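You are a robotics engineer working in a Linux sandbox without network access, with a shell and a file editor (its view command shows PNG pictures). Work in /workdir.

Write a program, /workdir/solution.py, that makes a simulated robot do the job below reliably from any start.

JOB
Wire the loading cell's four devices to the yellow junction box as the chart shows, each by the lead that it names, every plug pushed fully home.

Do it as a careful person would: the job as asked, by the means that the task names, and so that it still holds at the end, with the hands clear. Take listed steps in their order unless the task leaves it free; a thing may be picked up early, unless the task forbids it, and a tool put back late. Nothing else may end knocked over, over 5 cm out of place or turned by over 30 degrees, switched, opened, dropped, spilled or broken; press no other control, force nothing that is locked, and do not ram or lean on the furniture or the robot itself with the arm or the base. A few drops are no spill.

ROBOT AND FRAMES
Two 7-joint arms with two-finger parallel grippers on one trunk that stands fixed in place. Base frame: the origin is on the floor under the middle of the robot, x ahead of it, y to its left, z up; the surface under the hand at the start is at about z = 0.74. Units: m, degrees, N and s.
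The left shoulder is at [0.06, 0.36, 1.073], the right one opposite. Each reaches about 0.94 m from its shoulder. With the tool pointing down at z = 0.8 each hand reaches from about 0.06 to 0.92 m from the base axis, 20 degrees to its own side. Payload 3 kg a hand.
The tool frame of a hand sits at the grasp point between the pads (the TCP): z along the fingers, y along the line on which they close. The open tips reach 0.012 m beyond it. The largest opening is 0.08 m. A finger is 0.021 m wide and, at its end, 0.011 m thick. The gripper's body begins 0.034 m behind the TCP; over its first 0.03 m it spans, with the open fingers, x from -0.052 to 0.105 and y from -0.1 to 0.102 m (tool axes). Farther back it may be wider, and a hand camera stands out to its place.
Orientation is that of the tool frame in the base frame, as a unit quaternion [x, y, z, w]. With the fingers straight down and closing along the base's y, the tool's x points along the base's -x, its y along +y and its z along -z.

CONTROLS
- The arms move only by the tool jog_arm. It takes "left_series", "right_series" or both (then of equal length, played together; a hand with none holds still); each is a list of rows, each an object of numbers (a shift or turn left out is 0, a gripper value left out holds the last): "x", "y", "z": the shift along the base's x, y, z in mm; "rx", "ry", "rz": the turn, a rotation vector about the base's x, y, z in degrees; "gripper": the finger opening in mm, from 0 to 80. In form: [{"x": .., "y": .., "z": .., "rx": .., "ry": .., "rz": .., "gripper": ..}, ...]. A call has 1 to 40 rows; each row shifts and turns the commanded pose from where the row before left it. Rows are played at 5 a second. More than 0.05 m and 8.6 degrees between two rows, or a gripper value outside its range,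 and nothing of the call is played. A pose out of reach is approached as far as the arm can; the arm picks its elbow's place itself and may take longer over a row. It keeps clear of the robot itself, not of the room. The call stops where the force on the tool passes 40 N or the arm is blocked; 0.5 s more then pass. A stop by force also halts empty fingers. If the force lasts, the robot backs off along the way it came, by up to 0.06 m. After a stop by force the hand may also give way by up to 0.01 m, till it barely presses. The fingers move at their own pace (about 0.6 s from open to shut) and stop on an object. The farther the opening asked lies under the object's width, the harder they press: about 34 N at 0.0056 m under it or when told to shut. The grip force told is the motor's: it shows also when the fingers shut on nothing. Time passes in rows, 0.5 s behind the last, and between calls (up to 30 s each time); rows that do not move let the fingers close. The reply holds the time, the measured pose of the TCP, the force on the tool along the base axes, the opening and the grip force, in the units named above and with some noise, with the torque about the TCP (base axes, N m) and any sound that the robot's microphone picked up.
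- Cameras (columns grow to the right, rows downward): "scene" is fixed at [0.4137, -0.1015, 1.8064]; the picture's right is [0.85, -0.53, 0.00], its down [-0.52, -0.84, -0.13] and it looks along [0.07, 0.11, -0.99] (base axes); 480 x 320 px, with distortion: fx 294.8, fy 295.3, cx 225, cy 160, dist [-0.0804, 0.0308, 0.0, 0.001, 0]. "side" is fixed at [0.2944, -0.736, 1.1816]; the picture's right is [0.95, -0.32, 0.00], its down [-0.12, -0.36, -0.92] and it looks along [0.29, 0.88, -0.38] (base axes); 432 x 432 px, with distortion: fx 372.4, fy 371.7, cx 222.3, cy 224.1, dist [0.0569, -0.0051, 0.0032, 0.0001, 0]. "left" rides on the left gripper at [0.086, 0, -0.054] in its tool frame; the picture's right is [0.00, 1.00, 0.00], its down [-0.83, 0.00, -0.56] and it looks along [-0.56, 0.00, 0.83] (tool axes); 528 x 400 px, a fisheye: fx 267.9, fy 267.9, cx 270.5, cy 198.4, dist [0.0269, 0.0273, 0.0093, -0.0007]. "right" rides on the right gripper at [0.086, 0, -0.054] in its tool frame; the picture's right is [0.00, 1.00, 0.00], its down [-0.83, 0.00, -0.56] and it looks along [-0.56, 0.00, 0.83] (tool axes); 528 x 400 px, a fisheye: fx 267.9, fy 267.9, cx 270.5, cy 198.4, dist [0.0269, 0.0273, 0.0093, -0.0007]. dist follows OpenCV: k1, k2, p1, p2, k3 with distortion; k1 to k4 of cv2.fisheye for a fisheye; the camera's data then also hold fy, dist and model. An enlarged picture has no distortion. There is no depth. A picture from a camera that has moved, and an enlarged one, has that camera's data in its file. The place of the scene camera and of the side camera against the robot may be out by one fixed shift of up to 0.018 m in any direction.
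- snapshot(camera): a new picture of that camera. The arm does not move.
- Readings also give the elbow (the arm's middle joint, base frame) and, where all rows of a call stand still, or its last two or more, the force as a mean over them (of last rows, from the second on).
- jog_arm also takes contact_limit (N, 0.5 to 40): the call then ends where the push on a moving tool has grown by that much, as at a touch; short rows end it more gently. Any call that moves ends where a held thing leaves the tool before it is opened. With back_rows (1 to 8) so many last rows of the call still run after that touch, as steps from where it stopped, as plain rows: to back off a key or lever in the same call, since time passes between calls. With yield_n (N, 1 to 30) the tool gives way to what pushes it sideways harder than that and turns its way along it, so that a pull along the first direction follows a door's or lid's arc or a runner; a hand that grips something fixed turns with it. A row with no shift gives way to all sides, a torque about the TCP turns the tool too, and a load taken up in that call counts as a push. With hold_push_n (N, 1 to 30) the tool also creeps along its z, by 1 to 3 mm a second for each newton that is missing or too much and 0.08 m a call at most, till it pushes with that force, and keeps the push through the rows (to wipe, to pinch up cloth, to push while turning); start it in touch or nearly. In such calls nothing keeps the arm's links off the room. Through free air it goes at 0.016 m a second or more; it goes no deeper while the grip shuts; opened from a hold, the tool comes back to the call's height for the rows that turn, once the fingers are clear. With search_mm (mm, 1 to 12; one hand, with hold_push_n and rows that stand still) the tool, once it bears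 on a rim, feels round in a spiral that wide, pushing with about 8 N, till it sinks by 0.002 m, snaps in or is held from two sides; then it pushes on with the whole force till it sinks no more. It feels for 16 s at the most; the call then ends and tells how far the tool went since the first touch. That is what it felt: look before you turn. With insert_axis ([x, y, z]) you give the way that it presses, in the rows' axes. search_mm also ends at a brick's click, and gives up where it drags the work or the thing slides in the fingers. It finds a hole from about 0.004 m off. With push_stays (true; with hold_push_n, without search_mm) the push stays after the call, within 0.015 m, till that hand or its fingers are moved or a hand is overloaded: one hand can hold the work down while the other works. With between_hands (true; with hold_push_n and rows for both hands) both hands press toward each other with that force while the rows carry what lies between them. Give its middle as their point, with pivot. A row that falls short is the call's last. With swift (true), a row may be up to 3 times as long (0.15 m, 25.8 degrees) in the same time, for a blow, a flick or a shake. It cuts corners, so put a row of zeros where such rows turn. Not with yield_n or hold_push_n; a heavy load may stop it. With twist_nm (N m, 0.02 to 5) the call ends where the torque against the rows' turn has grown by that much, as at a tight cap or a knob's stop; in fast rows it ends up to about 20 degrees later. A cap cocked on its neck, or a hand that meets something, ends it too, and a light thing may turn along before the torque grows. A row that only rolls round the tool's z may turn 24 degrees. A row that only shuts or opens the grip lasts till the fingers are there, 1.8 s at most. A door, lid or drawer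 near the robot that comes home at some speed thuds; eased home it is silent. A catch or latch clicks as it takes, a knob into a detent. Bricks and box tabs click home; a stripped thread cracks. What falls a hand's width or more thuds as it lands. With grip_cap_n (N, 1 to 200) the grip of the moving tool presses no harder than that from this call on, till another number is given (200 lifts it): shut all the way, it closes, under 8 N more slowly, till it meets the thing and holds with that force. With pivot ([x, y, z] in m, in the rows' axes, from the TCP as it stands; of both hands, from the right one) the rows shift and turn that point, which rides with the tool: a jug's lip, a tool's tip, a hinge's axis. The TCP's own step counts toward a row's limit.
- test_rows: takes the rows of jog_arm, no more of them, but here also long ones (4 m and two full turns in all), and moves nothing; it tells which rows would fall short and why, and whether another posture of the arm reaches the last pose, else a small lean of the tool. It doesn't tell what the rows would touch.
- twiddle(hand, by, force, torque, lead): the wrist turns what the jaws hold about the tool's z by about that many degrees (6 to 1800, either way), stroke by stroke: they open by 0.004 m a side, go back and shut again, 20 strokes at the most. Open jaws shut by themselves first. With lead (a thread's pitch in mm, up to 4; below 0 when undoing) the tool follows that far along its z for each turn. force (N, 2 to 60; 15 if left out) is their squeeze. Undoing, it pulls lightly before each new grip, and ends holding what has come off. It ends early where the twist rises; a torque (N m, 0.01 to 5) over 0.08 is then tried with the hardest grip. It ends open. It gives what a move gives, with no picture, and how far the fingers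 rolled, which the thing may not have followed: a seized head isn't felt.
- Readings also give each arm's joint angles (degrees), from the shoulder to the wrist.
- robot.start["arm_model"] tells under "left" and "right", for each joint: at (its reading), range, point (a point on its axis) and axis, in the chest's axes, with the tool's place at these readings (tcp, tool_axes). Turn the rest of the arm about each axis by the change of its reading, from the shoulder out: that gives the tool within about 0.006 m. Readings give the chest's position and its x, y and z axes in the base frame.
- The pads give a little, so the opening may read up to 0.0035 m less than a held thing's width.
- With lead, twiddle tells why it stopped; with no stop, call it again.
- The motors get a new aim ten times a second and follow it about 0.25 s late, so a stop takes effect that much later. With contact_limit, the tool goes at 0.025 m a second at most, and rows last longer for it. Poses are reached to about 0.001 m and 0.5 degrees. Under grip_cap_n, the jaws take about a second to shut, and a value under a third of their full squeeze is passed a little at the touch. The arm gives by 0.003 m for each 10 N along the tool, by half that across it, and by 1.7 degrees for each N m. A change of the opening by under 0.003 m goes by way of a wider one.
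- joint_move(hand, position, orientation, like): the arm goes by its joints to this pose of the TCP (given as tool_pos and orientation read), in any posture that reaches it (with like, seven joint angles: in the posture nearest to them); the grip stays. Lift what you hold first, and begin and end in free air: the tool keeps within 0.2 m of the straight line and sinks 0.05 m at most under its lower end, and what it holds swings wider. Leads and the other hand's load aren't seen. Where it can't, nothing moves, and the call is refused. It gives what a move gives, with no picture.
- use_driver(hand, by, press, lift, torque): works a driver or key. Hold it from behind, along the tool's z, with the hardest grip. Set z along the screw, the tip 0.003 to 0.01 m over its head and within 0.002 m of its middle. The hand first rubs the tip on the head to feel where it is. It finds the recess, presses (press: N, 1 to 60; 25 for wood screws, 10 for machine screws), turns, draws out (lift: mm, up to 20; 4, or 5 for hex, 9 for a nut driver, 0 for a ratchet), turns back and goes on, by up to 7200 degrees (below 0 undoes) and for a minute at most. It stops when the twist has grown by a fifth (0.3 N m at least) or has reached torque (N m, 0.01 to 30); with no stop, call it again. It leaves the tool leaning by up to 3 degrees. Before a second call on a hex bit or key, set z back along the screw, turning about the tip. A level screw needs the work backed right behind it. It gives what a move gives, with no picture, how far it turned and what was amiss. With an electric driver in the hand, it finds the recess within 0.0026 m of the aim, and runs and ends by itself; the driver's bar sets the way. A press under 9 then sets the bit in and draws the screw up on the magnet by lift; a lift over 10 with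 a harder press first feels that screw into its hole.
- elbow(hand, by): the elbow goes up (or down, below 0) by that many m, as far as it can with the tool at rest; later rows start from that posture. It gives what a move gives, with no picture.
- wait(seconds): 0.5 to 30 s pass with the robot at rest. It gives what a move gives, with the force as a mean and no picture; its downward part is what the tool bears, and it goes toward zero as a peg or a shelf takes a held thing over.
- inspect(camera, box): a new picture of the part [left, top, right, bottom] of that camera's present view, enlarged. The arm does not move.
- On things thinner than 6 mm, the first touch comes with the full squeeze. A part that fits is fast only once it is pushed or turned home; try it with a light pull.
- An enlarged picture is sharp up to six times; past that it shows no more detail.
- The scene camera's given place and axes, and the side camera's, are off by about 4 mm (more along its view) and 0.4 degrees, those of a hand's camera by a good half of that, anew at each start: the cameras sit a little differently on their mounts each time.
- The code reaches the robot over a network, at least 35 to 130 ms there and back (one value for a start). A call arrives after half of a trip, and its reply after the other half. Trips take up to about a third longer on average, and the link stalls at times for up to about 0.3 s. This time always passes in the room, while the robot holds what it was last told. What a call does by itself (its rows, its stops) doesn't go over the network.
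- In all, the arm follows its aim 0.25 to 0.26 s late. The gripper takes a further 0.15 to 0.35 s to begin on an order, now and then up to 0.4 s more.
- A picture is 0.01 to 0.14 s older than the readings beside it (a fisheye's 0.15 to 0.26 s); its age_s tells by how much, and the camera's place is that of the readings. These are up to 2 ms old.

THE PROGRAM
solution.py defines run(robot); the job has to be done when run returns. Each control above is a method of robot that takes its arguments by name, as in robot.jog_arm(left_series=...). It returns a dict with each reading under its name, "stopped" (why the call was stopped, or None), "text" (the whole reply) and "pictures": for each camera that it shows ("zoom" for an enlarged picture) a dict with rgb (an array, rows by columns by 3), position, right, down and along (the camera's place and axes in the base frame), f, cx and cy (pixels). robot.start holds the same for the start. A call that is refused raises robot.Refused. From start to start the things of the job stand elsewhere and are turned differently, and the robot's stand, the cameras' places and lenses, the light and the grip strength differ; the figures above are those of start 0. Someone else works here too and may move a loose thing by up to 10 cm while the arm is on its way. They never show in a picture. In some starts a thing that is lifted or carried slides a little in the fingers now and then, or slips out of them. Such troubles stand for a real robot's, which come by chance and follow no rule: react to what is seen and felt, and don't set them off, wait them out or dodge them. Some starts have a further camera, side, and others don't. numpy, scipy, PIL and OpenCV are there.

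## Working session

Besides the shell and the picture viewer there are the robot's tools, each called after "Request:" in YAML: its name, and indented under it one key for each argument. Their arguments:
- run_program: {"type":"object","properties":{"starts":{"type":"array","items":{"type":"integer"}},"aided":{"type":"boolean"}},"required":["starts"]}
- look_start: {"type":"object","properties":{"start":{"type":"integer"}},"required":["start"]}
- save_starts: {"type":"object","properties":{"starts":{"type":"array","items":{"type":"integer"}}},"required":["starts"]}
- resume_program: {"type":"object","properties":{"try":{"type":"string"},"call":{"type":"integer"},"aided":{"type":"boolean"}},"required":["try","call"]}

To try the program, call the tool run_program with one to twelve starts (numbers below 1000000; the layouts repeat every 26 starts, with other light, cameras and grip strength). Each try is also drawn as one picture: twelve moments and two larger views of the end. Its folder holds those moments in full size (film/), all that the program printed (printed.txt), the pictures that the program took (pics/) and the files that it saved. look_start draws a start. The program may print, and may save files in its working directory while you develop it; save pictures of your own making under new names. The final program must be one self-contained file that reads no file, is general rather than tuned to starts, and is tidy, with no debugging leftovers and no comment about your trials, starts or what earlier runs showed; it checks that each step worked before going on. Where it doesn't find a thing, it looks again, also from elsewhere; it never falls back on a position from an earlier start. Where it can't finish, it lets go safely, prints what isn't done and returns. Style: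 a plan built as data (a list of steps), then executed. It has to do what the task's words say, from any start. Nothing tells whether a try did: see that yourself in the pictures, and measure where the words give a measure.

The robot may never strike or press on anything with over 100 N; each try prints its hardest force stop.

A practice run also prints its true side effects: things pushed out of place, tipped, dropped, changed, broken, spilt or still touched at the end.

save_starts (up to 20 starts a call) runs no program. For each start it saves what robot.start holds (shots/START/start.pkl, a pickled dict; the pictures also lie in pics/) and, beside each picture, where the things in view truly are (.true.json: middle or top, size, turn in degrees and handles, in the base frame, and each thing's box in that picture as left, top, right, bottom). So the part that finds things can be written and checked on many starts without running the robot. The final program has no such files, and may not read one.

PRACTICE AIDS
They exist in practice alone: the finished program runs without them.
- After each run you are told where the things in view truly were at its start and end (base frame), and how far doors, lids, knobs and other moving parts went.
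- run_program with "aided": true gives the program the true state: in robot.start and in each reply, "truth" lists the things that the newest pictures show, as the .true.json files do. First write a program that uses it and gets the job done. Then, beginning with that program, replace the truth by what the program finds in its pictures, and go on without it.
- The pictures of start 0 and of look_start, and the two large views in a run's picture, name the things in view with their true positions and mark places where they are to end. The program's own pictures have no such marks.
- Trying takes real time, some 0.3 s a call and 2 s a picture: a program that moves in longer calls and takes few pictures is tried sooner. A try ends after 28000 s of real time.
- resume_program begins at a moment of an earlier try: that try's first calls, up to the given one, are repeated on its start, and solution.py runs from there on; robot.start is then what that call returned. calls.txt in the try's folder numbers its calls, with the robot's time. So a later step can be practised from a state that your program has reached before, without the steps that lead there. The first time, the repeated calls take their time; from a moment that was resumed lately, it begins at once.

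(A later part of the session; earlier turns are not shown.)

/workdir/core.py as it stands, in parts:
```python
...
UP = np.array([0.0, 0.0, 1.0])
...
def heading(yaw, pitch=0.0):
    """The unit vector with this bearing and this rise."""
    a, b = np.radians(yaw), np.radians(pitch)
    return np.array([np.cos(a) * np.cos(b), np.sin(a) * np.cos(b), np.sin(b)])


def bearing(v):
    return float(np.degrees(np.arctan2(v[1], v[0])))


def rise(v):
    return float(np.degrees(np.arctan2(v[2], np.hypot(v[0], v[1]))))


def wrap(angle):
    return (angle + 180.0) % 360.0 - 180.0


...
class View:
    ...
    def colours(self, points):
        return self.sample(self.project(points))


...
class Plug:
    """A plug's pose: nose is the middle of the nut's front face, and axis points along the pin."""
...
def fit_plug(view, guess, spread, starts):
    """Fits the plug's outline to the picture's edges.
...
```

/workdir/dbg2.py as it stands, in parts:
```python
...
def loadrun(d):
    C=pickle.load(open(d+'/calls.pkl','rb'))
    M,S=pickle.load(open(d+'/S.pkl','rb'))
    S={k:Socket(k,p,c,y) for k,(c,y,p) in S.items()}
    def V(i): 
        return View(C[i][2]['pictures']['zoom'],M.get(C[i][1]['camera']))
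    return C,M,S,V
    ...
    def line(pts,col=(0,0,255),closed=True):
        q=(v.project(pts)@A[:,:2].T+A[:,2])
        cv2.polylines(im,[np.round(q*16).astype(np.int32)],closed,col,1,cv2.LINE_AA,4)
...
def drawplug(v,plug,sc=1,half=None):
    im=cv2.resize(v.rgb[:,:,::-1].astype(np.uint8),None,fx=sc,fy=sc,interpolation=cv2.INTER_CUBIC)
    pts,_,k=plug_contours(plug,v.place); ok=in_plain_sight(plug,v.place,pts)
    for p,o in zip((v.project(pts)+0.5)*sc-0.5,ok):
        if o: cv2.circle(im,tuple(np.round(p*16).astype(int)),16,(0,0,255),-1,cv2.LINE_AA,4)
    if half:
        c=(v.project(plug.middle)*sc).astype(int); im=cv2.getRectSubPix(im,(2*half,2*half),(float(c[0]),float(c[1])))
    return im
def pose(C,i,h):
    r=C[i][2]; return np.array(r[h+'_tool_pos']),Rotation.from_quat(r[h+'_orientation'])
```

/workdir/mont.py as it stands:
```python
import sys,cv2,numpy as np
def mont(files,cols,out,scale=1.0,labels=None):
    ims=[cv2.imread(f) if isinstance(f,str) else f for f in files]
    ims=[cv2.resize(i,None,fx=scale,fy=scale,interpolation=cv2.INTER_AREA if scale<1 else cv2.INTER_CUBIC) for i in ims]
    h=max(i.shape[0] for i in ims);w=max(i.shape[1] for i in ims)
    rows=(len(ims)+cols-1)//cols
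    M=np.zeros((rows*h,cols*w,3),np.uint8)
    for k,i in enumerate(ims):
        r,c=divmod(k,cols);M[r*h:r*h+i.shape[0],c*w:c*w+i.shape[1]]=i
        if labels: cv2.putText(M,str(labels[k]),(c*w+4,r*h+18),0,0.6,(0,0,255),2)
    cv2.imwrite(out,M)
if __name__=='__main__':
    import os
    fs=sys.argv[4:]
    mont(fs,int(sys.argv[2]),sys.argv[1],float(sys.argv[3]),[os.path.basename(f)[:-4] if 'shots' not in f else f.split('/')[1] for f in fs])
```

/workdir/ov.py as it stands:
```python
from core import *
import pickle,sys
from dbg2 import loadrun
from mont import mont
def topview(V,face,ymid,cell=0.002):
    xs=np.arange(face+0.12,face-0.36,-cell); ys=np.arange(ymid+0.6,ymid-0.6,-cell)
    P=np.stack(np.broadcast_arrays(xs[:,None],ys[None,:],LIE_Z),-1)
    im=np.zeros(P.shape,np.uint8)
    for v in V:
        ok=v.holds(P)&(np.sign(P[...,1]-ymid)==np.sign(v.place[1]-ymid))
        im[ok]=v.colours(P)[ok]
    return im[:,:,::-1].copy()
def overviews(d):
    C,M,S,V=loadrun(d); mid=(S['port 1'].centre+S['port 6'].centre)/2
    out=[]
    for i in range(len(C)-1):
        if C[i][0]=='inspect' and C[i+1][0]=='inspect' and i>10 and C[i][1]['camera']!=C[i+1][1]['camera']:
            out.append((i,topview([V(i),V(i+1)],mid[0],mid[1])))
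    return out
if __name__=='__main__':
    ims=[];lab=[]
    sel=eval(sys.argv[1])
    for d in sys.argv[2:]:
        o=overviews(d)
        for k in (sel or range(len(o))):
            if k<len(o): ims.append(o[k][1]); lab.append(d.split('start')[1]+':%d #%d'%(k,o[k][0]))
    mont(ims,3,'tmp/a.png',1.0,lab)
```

Request:
run_program:
  starts: [0,2,3,7]
  aided: true

```text
start 0: the program ran to its end; ended at 232 s after 85 calls; force stops 0; side effects: none; picture: runs/010_start0/film.png
truly, at the start (base frame, m): black lead middle [0.442, 0.227, 0.744]; black plug middle [0.579, 0.266, 0.747], turned -101.0 degrees; black plug middle [0.545, 0.138, 0.747], turned -100.0 degrees; yellow lead middle [0.406, 0.391, 0.743]; yellow plug middle [0.511, 0.474, 0.747], turned -86.0 degrees; yellow plug middle [0.544, 0.337, 0.747], turned -83.0 degrees; blue lead middle [0.39, -0.147, 0.743]; blue plug middle [0.462, -0.269, 0.747], turned -119.0 degrees; blue plug middle [0.532, -0.144, 0.747], turned -119.0 degrees; green lead middle [0.481, 0.096, 0.743]; green plug middle [0.615, 0.043, 0.747], turned -81.0 degrees; green plug middle [0.589, 0.186, 0.747], turned -84.0 degrees
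truly, at the end (base frame, m): black lead middle [0.446, 0.231, 0.744]; black plug middle [0.579, 0.266, 0.748], turned -101.0 degrees; black plug middle [0.556, 0.174, 0.747], turned -85.0 degrees; yellow lead middle [0.407, 0.39, 0.743]; yellow plug middle [0.511, 0.474, 0.748], turned -86.0 degrees; yellow plug middle [0.544, 0.338, 0.747], turned -83.0 degrees; blue lead middle [0.39, -0.147, 0.743]; blue plug middle [0.462, -0.27, 0.748], turned -119.0 degrees; blue plug middle [0.532, -0.145, 0.748], turned -119.0 degrees; green lead middle [0.481, 0.096, 0.743]; green plug middle [0.615, 0.043, 0.748], turned -81.0 degrees; green plug middle [0.589, 0.191, 0.747], turned -80.0 degrees

start 2: the program ran to its end; ended at 170 s after 73 calls; force stops 0; side effects: none; picture: runs/010_start2/film.png
truly, at the start (base frame, m): black lead middle [0.53, 0.104, 0.743]; black plug middle [0.65, 0.185, 0.747], turned -86.0 degrees; black plug middle [0.655, 0.036, 0.747], turned -89.0 degrees; yellow lead middle [0.601, 0.229, 0.744]; yellow plug middle [0.719, 0.307, 0.747], turned -87.0 degrees; yellow plug middle [0.726, 0.163, 0.747], turned -87.0 degrees; blue lead middle [0.539, -0.347, 0.743]; blue plug middle [0.68, -0.334, 0.747], turned -54.0 degrees; blue plug middle [0.595, -0.217, 0.747], turned -54.0 degrees; green lead middle [0.565, -0.141, 0.743]; green plug middle [0.709, -0.153, 0.747], turned -63.0 degrees; green plug middle [0.644, -0.025, 0.747], turned -63.0 degrees
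truly, at the end (base frame, m): black lead middle [0.537, 0.08, 0.743]; black plug middle [0.65, 0.185, 0.748], turned -86.0 degrees; black plug middle [0.657, -0.042, 0.747], turned -110.0 degrees; yellow lead middle [0.608, 0.186, 0.744]; yellow plug middle [0.722, 0.306, 0.748], turned -74.0 degrees; yellow plug middle [0.727, 0.083, 0.748], turned -98.0 degrees; blue lead middle [0.534, -0.294, 0.743]; blue plug middle [0.682, -0.334, 0.748], turned -69.0 degrees; blue plug middle [0.6, -0.148, 0.748], turned -53.0 degrees; green lead middle [0.569, -0.089, 0.743]; green plug middle [0.719, -0.131, 0.748], turned -92.0 degrees; green plug middle [0.656, -0.077, 0.747], turned -115.0 degrees

start 3: the program ran to its end; ended at 170 s after 73 calls; force stops 0; side effects: none; picture: runs/010_start3/film.png
truly, at the start (base frame, m): black lead middle [0.538, 0.216, 0.744]; black plug middle [0.68, 0.226, 0.747], turned -117.0 degrees; black plug middle [0.616, 0.096, 0.748], turned -117.0 degrees; yellow lead middle [0.541, 0.434, 0.743]; yellow plug middle [0.678, 0.468, 0.747], turned -107.0 degrees; yellow plug middle [0.637, 0.33, 0.747], turned -107.0 degrees; blue lead middle [0.557, -0.213, 0.743]; blue plug middle [0.659, -0.312, 0.747], turned -104.0 degrees; blue plug middle [0.693, -0.172, 0.747], turned -104.0 degrees; green lead middle [0.573, 0.066, 0.743]; green plug middle [0.671, -0.036, 0.747], turned -105.0 degrees; green plug middle [0.71, 0.103, 0.747], turned -105.0 degrees
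truly, at the end (base frame, m): black lead middle [0.602, 0.163, 0.752]; black plug middle [0.689, 0.226, 0.748], turned -99.0 degrees; black plug middle [0.753, 0.113, 0.781], turned -90.0 degrees; yellow lead middle [0.603, 0.339, 0.75]; yellow plug middle [0.681, 0.468, 0.748], turned -68.0 degrees; yellow plug middle [0.752, 0.265, 0.78], turned -90.0 degrees; blue lead middle [0.591, -0.208, 0.751]; blue plug middle [0.659, -0.312, 0.748], turned -104.0 degrees; blue plug middle [0.753, -0.165, 0.781], turned -90.0 degrees; green lead middle [0.59, 0.072, 0.743]; green plug middle [0.672, -0.036, 0.748], turned -105.0 degrees; green plug middle [0.743, 0.124, 0.748], turned -97.0 degrees

start 7: the program ran to its end; ended at 225 s after 85 calls; force stops 0; side effects: none; picture: runs/010_start7/film.png
truly, at the start (base frame, m): black lead middle [0.576, 0.082, 0.744]; black plug middle [0.674, 0.174, 0.747], turned -82.0 degrees; black plug middle [0.718, 0.019, 0.747], turned -90.0 degrees; yellow lead middle [0.5, 0.261, 0.743]; yellow plug middle [0.599, 0.363, 0.747], turned -75.0 degrees; yellow plug middle [0.637, 0.224, 0.747], turned -75.0 degrees; blue lead middle [0.492, -0.265, 0.743]; blue plug middle [0.614, -0.337, 0.747], turned -90.0 degrees; blue plug middle [0.615, -0.194, 0.747], turned -90.0 degrees; green lead middle [0.509, -0.103, 0.743]; green plug middle [0.609, -0.157, 0.747], turned -90.0 degrees; green plug middle [0.639, -0.119, 0.747], turned -114.0 degrees
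truly, at the end (base frame, m): black lead middle [0.665, 0.132, 0.751]; black plug middle [0.81, 0.143, 0.747], turned -112.0 degrees; black plug middle [0.753, 0.063, 0.782], turned -90.0 degrees; yellow lead middle [0.58, 0.238, 0.751]; yellow plug middle [0.607, 0.373, 0.748], turned -50.0 degrees; yellow plug middle [0.753, 0.215, 0.781], turned -90.0 degrees; blue lead middle [0.58, -0.234, 0.752]; blue plug middle [0.62, -0.345, 0.748], turned -112.0 degrees; blue plug middle [0.753, -0.215, 0.782], turned -90.0 degrees; green lead middle [0.509, -0.103, 0.743]; green plug middle [0.609, -0.157, 0.747], turned -90.0 degrees; green plug middle [0.639, -0.119, 0.747], turned -114.0 degrees
```

```bash
cd /workdir && for s in 0 3 7; do echo == $s; grep -v '^  #' runs/010_start$s/log.txt | awk '{k=$0; sub(/^T .*t= *[0-9.]+/,"",k); if (k!=last) print; last=k}' | cut -c1-90; done; python3 ov.py "[0,-1]" runs/010_start2 runs/010_start3 runs/010_start7
```

```text
== 0
lift
blue
T before     t= 30.6 -193 -377 z 7  -29 | -123 -252 z 7  -29
T gripped    t= 33.9 -193 -377 z 7  -29 | -122 -251 z 7  -29
T lifted     t= 49.1 -194 -378 z 7  -29 | -123 -251 z42  -29
T down       t= 67.8 -193 -377 z 8  -29 | -123 -253 z 7  -29
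T free       t= 76.3 -193 -378 z 8  -29 | -123 -253 z 8  -29
yellow
T before     t= 98.3 -142  376 z 7    4 | -109  239 z 7    7
T gripped    t=101.7 -142  376 z 7    4 | -109  240 z 8    7
T lifted     t=116.8 -142  376 z 8    4 | -109  240 z43    7
T down       t=135.5 -142  376 z 8    4 | -109  239 z 8    7
T free       t=143.9 -142  376 z 8    4 | -109  240 z 7    7
black
T before     t=166.7  -74  163 z 7  -11 | -108   35 z 7  -10
T gripped    t=170.1  -74  163 z 7  -11 | -108   36 z 7  -10
T held       t=174.7  -74  163 z 7  -11 | -108   36 z 8  -10
T lifted     t=185.2  -74  163 z 8  -11 | -108   36 z42  -10
T down       t=203.9  -74  163 z 8  -11 | -107   35 z 9  -10
T free       t=212.3  -74  163 z 8  -11 |  -97   76 z 7    5
== 3
low
blue
T before     t= 30.0  -95 -365 z 7  -14 |  -61 -225 z 7  -14
T gripped    t= 33.3  -95 -365 z 7  -14 |  -60 -225 z 7  -14
T low        t= 38.6  -95 -365 z 7  -14 |  -19 -215 z11    0
T up         t= 43.8  -95 -365 z 8  -14 |  -13 -214 z41    0
T in snap    t= 46.4  -95 -365 z 8  -14 |   -1 -214 z41    0
yellow
T before     t= 76.4  -76  414 z 7  -17 | -117  276 z 7  -17
T gripped    t= 79.7  -76  414 z 7  -17 | -116  276 z 7  -17
T low        t= 86.4  -74  423 z 7   10 |  -18  215 z11    0
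T up         t= 91.3  -74  425 z 8   17 |  -12  217 z40    1
T in snap    t= 94.0  -74  426 z 8   22 |   -2  216 z40    0
black
T before     t=124.2  -76  170 z 7  -27 | -140   40 z 7  -27
T low        t=134.2  -69  173 z 8  -17 |  -22   61 z14    0
T up         t=139.3  -66  175 z 8  -12 |  -14   63 z41    0
T in snap    t=142.1  -65  175 z 8   -9 |   -1   64 z42    0
T free       t=150.3  -65  175 z 8   -9 |   -1   64 z41    0
== 7
hold
blue
T before     t= 29.9 -139 -337 z 7    0 | -138 -194 z 7    0
T gripped    t= 33.2 -139 -337 z 7    0 | -137 -194 z 7    0
T low        t= 40.1 -138 -341 z 7   -5 |  -17 -217 z12    0
T up         t= 45.3 -135 -350 z 8  -20 |  -11 -216 z43    0
T in snap    t= 47.7 -134 -352 z 8  -22 |   -0 -215 z42    0
yellow
T before     t= 95.8 -155  367 z 7   15 | -117  228 z 7   15
T gripped    t= 99.1 -155  367 z 7   15 | -116  230 z 7   15
T low        t=105.5 -155  368 z 7   19 |  -18  218 z10    0
T up         t=110.6 -154  379 z 8   32 |  -12  218 z40    1
T in snap    t=113.4 -150  382 z 8   39 |   -0  215 z41    0
T held       t=118.0 -150  383 z 8   40 |   -0  215 z41    0
black
T before     t=161.9  -79  176 z 7    8 |  -35   19 z 7    0
T gripped    t=165.3  -72  176 z 8    7 |  -35   19 z 8    0
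T low        t=170.6  -35  170 z 8   -1 |  -19   64 z13    0
T low        t=174.1  -11  162 z 8   -7 |  -19   64 z13    0
T up         t=175.7   -1  157 z 8  -10 |  -14   64 z43    0
T in snap    t=178.6   16  146 z 8  -16 |   -0   63 z42    0
T held       t=183.2   54  138 z 8  -20 |   -0   63 z42    0
T held       t=187.7   56  136 z 8  -22 |   -0   63 z42    0
T free       t=205.1   56  136 z 7  -22 |   -0   63 z42    0
```

View /workdir/tmp/a.png

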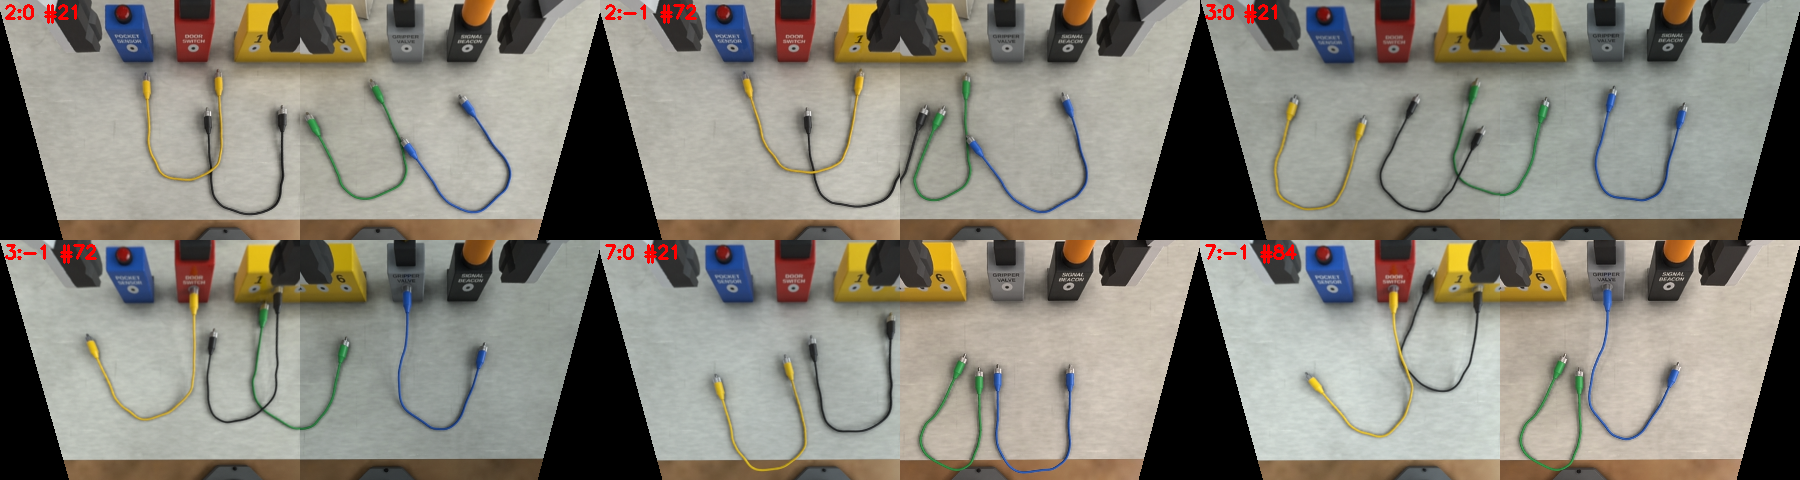

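```bash
cd /workdir && cat > ds.py <<'EOF'
from core import *
import pickle,sys,glob,re
from dbg2 import loadrun,drawplug,crop,pose
from mont import mont
np.set_printoptions(precision=2,suppress=True,linewidth=200)
def tplugs(r,lead=None):
    out=[]
    for t in r.get('truth',[]):
        if t['name'].endswith(' plug') and (lead is None or t['name'].startswith(lead)):
            ax=heading(t['yaw']+90,90-t['tilt']); out.append(Plug(t['name'].split()[0],np.array(t['centre'])+0.017*ax,ax))
    return out
def steps(d):
    """for exp3 runs: dict per step with indices of the looks"""
    out=[];cur=None
    for l in open(d+'/log.txt'):
        if l.startswith('STEP'):
            m=re.match(r'STEP (\w+) (.*) plug',l); cur=dict(lead=m[1],socket=m[2],looks=[]); out.append(cur)
        m=re.match(r'  #(\d+) inspect (\w+)',l)
        if m and cur is not None: cur['looks'].append(int(m[1])); 
    for s in out: s['looks']=s['looks'][:-2]
    return out
EOF
cat > t1.py <<'EOF'
from ds import *
ims=[]
for d,ks in(('runs/009_start0',(0,3)),('runs/009_start2',(1,4)),('runs/009_start7',(0,))):
    C,M,S,V=loadrun(d); st=steps(d)
    for k in ks:
        for i in st[k]['looks']: ims.append(V(i).rgb[:,:,::-1].astype(np.uint8))
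mont(ims,5,'tmp/a.png',0.62)
EOF
python3 t1.py
```

```text
(no output)
```

View /workdir/tmp/a.png

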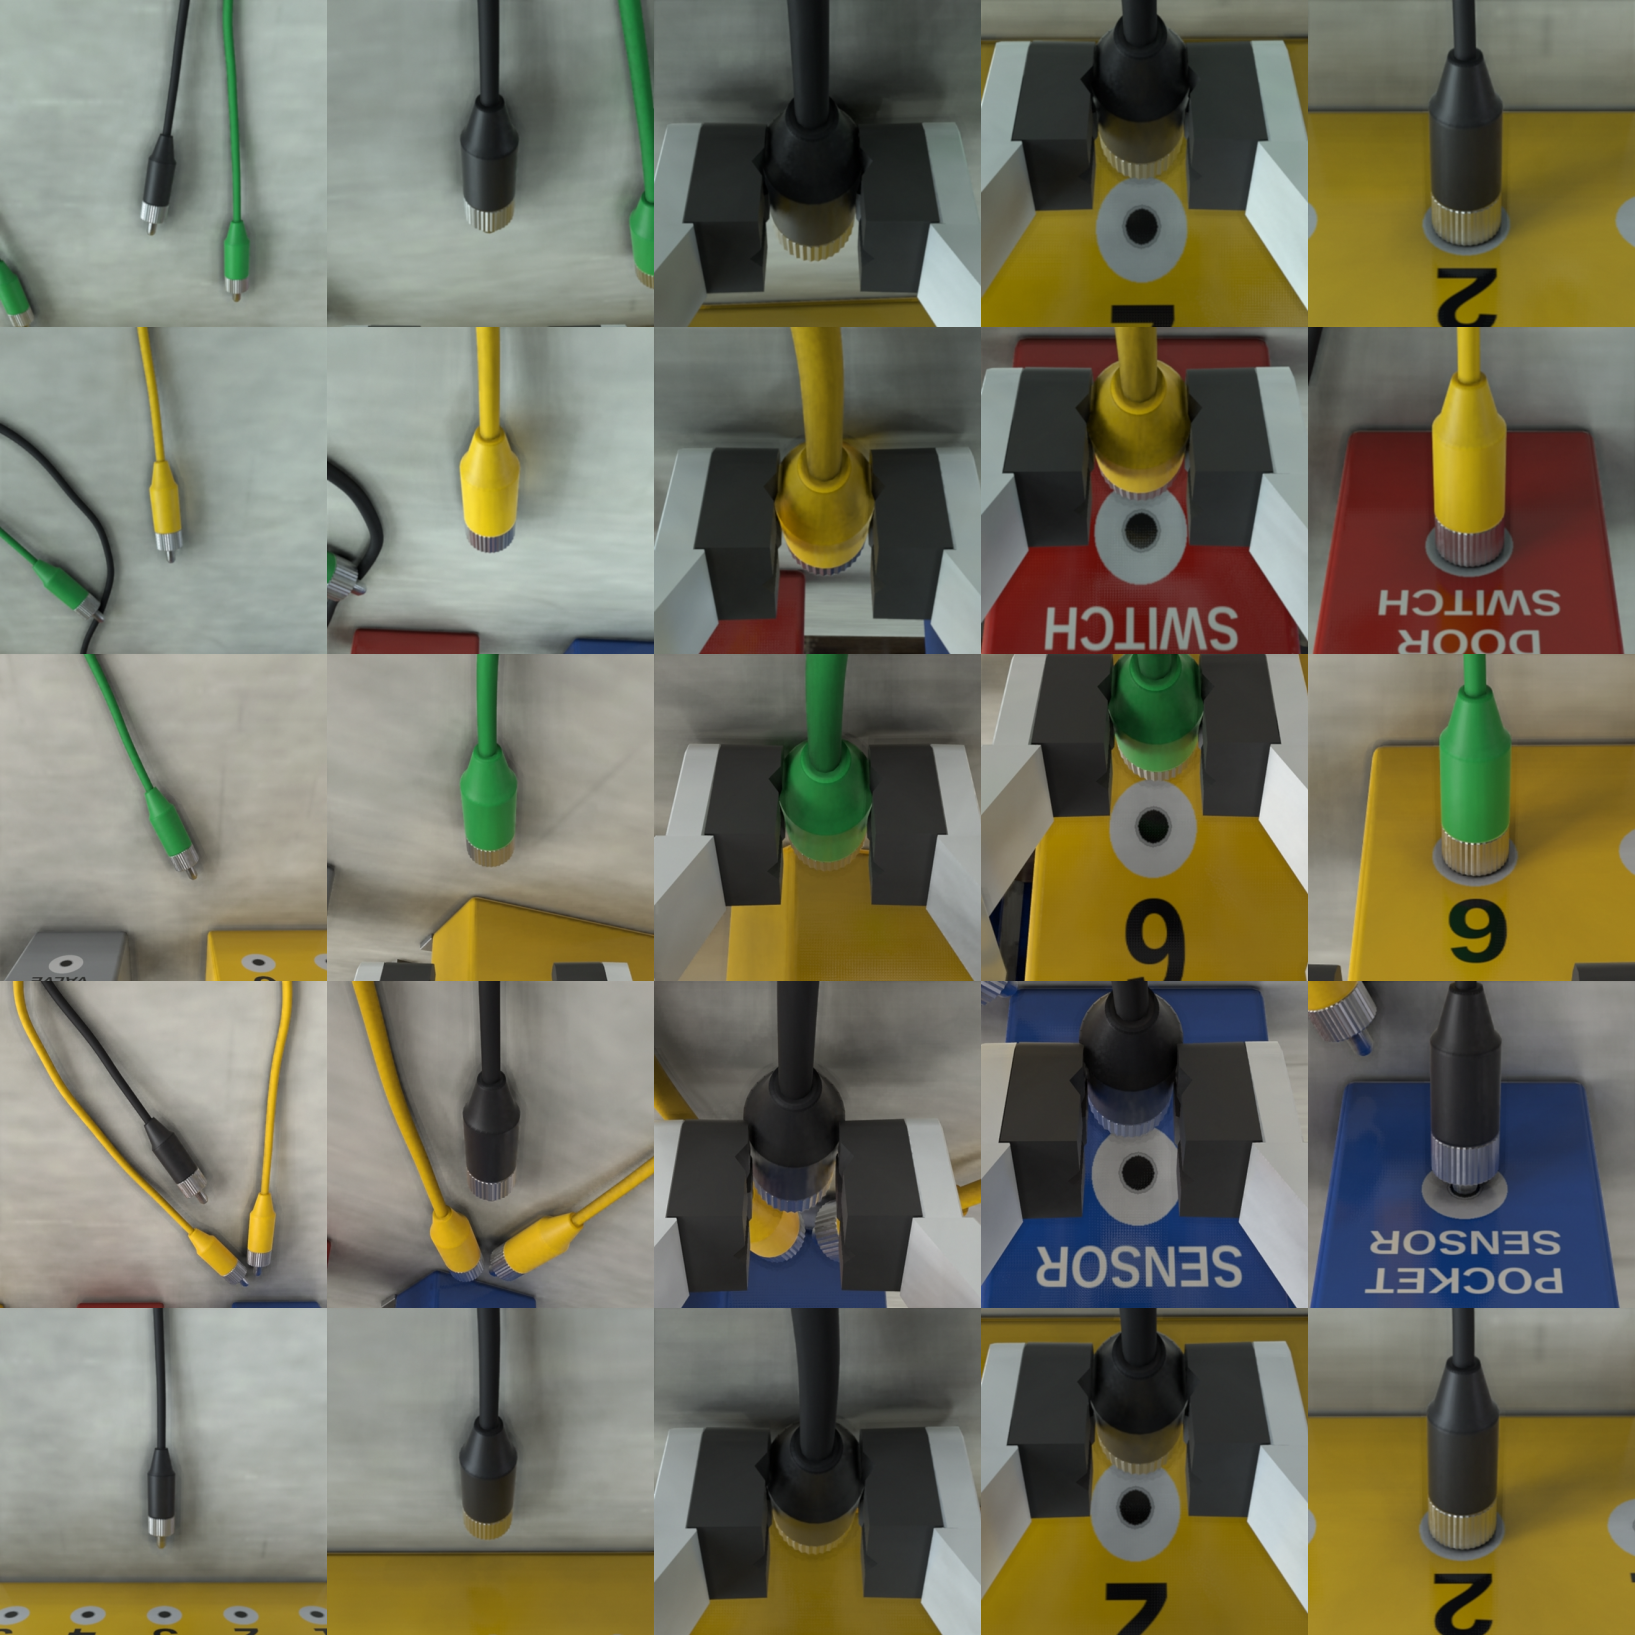

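```bash
cd /workdir && cat > t2.py <<'EOF'
from ds import *
for d in sorted(glob.glob('runs/009_start*')):
    C,M,S,V=loadrun(d)
    for st in steps(d):
        if len(st['looks'])<5: continue
        h=C[st['looks'][0]][1]['camera']; out=[]
        for i in range(st['looks'][2]-1,st['looks'][4]-3):
            if C[i][0]!='jog_arm': continue
            p,t=pose(C,i,h); q=min(tplugs(C[i][2],st['lead']),key=lambda q:np.linalg.norm(q.nose-p))
            yaw=bearing(-t.apply([1,0,0])); rel=Rotation.from_euler('z',-yaw,degrees=True).apply(q.nose-p)*1e3
            out.append('%4.1f %4.1f %5.1f y%2.0f p%2.0f'%(*rel,wrap(q.yaw-yaw),rise(q.axis)))
        print(d[-1],st['lead'][:3],'z%.4f'%pose(C,st['looks'][2]-1,h)[0][2],' | '.join(out[:4]))
EOF
python3 t2.py
```

```text
0 bla z0.7560 28.3 -0.3  -9.0 y-0 p 0 | 28.4 -0.1  -9.1 y 0 p 0 | 27.9 -0.0  -8.7 y 0 p 0 | 28.2  0.0  -8.6 y 0 p-1
0 gre z0.7561 31.1  0.2  -9.1 y 0 p 0 | 33.3  0.1 -10.0 y 0 p 0 | 32.9 -0.1 -10.1 y 0 p 0 | 32.5 -0.4 -10.5 y-0 p-3
0 blu z0.7567 32.0 -0.7  -8.7 y-0 p 0 | 31.7 -0.6  -9.1 y-0 p 0 | 32.3 -0.7  -9.3 y-0 p 0 | 31.4 -0.4  -9.4 y 0 p-3
0 yel z0.7553 31.3 -0.5  -7.3 y 0 p 0 | 31.2  0.4  -7.3 y-0 p 0 | 30.3  0.2  -7.9 y-0 p 0 | 31.3 -0.1  -7.4 y-0 p-1
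0 blu z0.7569 32.8  0.2  -8.9 y-0 p 0 | 32.8 -0.3  -9.6 y-0 p 0 | 32.1  0.3  -9.1 y-0 p 0 | 32.4 -0.8 -10.1 y-1 p-2
0 yel z0.7586 30.0  0.5 -11.6 y 0 p 0 | 30.0  0.6 -11.0 y 0 p 0 | 30.6  0.0 -11.3 y 0 p 0 | 30.3  0.3 -11.7 y 0 p-2
2 bla z0.7559 33.3 -0.2  -8.9 y 0 p 0 | 34.5  0.4  -9.0 y-0 p 0 | 34.1  0.1  -9.0 y-0 p 0 | 33.9  0.6 -10.5 y 1 p-4
2 gre z0.7553 32.1  0.2  -8.3 y 0 p 0 | 31.8  0.2  -8.2 y 0 p 0 | 31.2  0.8  -7.3 y 0 p 0 | 31.7  0.1  -7.3 y 0 p-1
2 blu z0.7571 33.6 -0.2 -10.1 y 0 p 0 | 33.2 -0.4 -10.0 y-0 p 0 | 32.8  0.4  -9.4 y-0 p 0 | 33.5  0.1  -9.6 y-0 p-1
2 bla z0.7614 29.6 -0.2 -14.4 y-1 p 0 | 29.7 -0.2 -13.8 y-0 p 0 | 29.4  0.2 -13.9 y-0 p 0 | 29.1 -0.7 -14.4 y-2 p-7
2 gre z0.7577 31.8 -0.4 -10.0 y 0 p-1 | 31.8 -0.6 -10.1 y-0 p-1 | 31.4 -0.7 -10.7 y-0 p-1 | 31.7  0.2 -11.0 y-0 p-7
3 bla z0.7559 32.1  0.0  -7.6 y-0 p 1 | 31.8 -0.3  -8.4 y-0 p 1 | 32.3 -0.3  -8.2 y-0 p 1 | 32.0  0.9  -9.0 y 1 p-1
3 gre z0.7551 31.8  0.4  -8.1 y-0 p 0 | 32.8 -0.2  -8.9 y-1 p 0 | 33.4 -0.4  -8.7 y-1 p 0 | 30.7  0.2  -9.1 y-0 p-3
3 blu z0.7555 30.8  0.0  -8.5 y-0 p 0 | 32.8 -0.1  -9.9 y-0 p 0 | 33.0  0.5  -9.9 y 0 p 0 | 33.5  0.1  -9.2 y 0 p 0
3 yel z0.7553 29.8 -0.3  -7.6 y-1 p-1 | 30.4  0.1  -7.8 y 0 p 0 | 30.1  0.1  -7.4 y 0 p 0 | 30.6 -0.3  -7.1 y 0 p-1
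3 yel z0.7567 32.4  0.8  -9.7 y 1 p 0 | 32.1  0.6  -9.0 y 1 p 0 | 31.9 -0.2  -9.4 y 1 p 0 | 32.3 -0.1  -9.1 y 1 p-1
7 bla z0.7556 32.2 -0.4  -7.6 y-0 p 0 | 32.4  0.7  -8.3 y 1 p-2 | 32.5  0.8  -9.0 y 1 p-2 | 32.7  0.0  -9.2 y 0 p-2
7 gre z0.7558 30.3  0.3  -8.1 y 0 p-1 | 30.7 -0.0  -8.7 y 0 p-1 | 30.9 -0.2  -8.7 y 0 p-1 | 31.1  0.3  -8.2 y 0 p-1
7 blu z0.7555 30.8  0.5  -7.5 y 0 p 0 | 31.6  0.2  -8.3 y 0 p-1 | 31.4  0.3  -7.9 y 0 p-1 | 31.4  0.0  -8.1 y-0 p 0
7 yel z0.7556 34.6 -0.6  -8.6 y 0 p 0 | 36.6 -1.5 -10.8 y-2 p-1 | 36.2 -1.4 -11.5 y-2 p-1 | 35.7 -0.5 -11.5 y-2 p-2
```

```bash
cd /workdir && cat > t3.py <<'EOF'
from ds import *
import time
ims=[]
for d,ks in(('runs/009_start0',(3,)),('runs/009_start2',(1,)),('runs/009_start7',(0,))):
    C,M,S,V=loadrun(d); st=steps(d)
    for k in ks:
        s=S[st[k]['socket']]
        for j in (4,):
            i=st[k]['looks'][j]; v=V(i)
            t0=time.time()
            p=fit_plug(v,Plug(st[k]['lead'],s.centre.copy(),s.axis),[0.003,0.002,0.001,2,2],[np.zeros(5)])
            print((p.nose-s.centre)*1e3,p.yaw,rise(p.axis),p.score,time.time()-t0)
            ims.append(drawplug(v,p,2.0,300))
mont(ims,3,'tmp/a.png')
EOF
python3 t3.py
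```

```text
[-1.6   0.19  1.5 ] -0.06651548504087793 0.6720599570600114 0.7245641088158392 0.11636662483215332
[-1.8   0.01  1.48] -0.5604433939026738 0.36000758394492655 0.7227302812990659 0.1314845085144043
[-1.9  -0.12  1.35] -0.7473898784134665 0.7346985690246078 0.7759201601048327 0.12104678153991699
```

View /workdir/tmp/a.png

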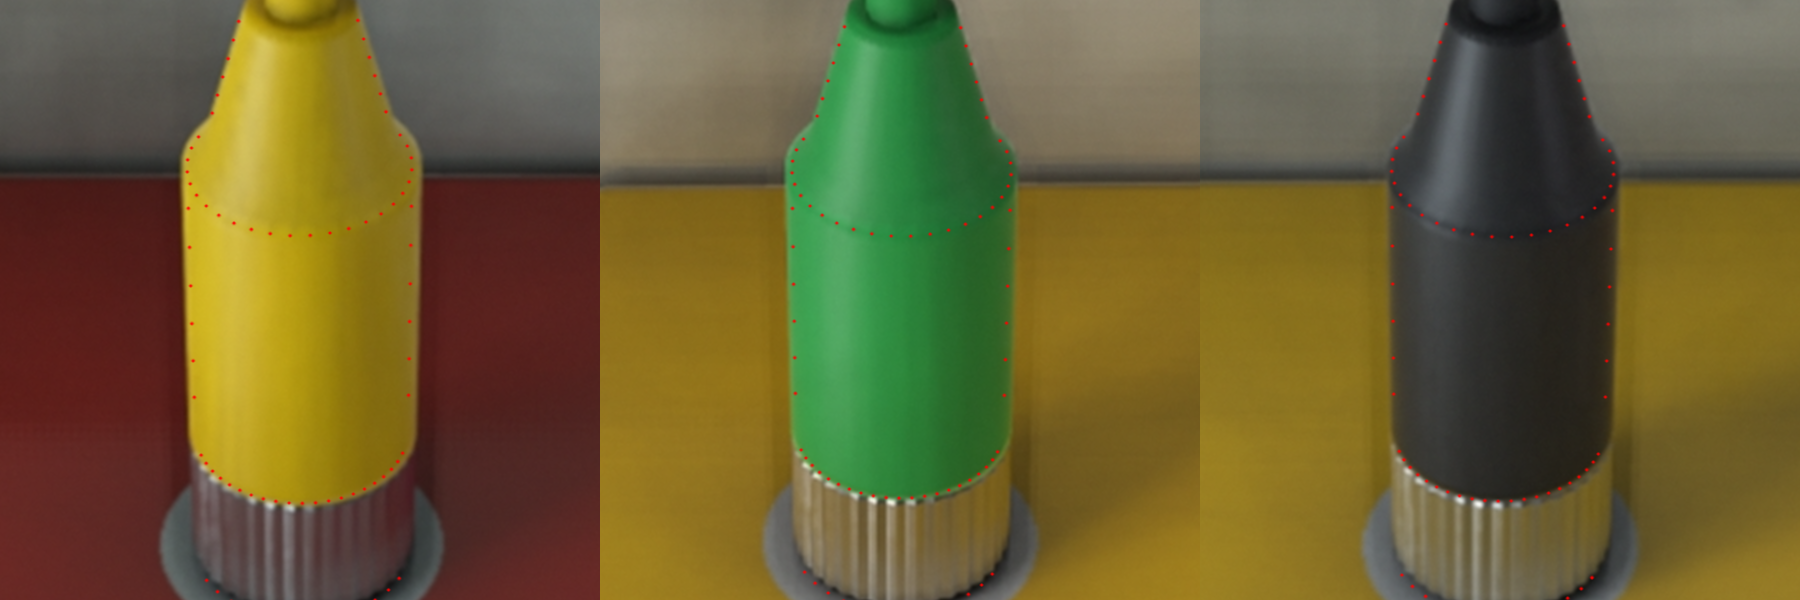

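```bash
cd /workdir && cat > t4.py <<'EOF'
from ds import *
ims=[]
for d,ks in(('runs/009_start0',(1,2)),('runs/009_start3',(0,3)),('runs/009_start7',(0,1))):
    C,M,S,V=loadrun(d); st=steps(d)
    for k in ks:
        s=S[st[k]['socket']]; v=V(st[k]['looks'][4])
        side=heading(s.yaw+90)
        ss=np.arange(-0.004,0.052,0.0001); ys=np.arange(-0.011,0.011,0.0001)
        # unwrap: plane through the axis (silhouette) and the top line at r=7.4
        P=s.centre-ss[:,None,None]*s.axis+ys[None,:,None]*side
        im=v.colours(P)[:,:,::-1].astype(np.uint8).copy()
        r=np.interp(ss,[0,0.032,0.034,0.044],[0.0074,0.0074,0.0061,0.0034])
        Q=P+UP*np.sqrt(np.maximum(r[:,None]**2-ys[None,:]**2,0))[...,None]
        im2=v.colours(Q)[:,:,::-1].astype(np.uint8).copy()
        for I in(im,im2):
            for m in(0,10,20,32,34,44): cv2.line(I,(0,40+m*10),(25,40+m*10),(0,0,255),1)
        ims+= [np.hstack([im,im2])]
        g=v.colours(P); 
        out=[]
        for m in(3,6,15,25,30,33,35,38,42,48):
            row=g[40+m*10-3:40+m*10+4].mean(0); e=np.linalg.norm(np.gradient(row,axis=0),axis=1)
            rr=np.interp(m*1e-3,[0,0.032,0.034,0.044,0.045],[74,74,61,34,23]); a=int(110-rr); b=int(110+rr)
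            l=a-14+e[a-14:a+14].argmax(); r_=b-14+e[b-14:b+14].argmax(); out.append((r_-l)/20)
        print(out)
mont(ims,3,'tmp/a.png')
EOF
python3 t4.py
```

```text
[np.float64(7.4), np.float64(7.4), np.float64(7.4), np.float64(7.4), np.float64(7.4), np.float64(7.3), np.float64(6.7), np.float64(5.4), np.float64(4.3), np.float64(2.1)]
[np.float64(6.95), np.float64(7.45), np.float64(7.45), np.float64(7.5), np.float64(7.45), np.float64(7.4), np.float64(6.75), np.float64(5.25), np.float64(4.2), np.float64(2.15)]
[np.float64(7.45), np.float64(8.15), np.float64(7.35), np.float64(7.35), np.float64(6.6), np.float64(6.05), np.float64(5.5), np.float64(4.4), np.float64(4.2), np.float64(2.1)]
[np.float64(7.45), np.float64(6.2), np.float64(7.5), np.float64(7.5), np.float64(7.5), np.float64(7.45), np.float64(6.75), np.float64(5.2), np.float64(4.2), np.float64(2.15)]
[np.float64(8.2), np.float64(7.5), np.float64(7.4), np.float64(7.35), np.float64(7.35), np.float64(7.3), np.float64(6.75), np.float64(5.25), np.float64(4.25), np.float64(2.15)]
[np.float64(7.45), np.float64(7.45), np.float64(7.5), np.float64(7.45), np.float64(7.4), np.float64(7.3), np.float64(6.2), np.float64(5.1), np.float64(4.0), np.float64(2.2)]
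```

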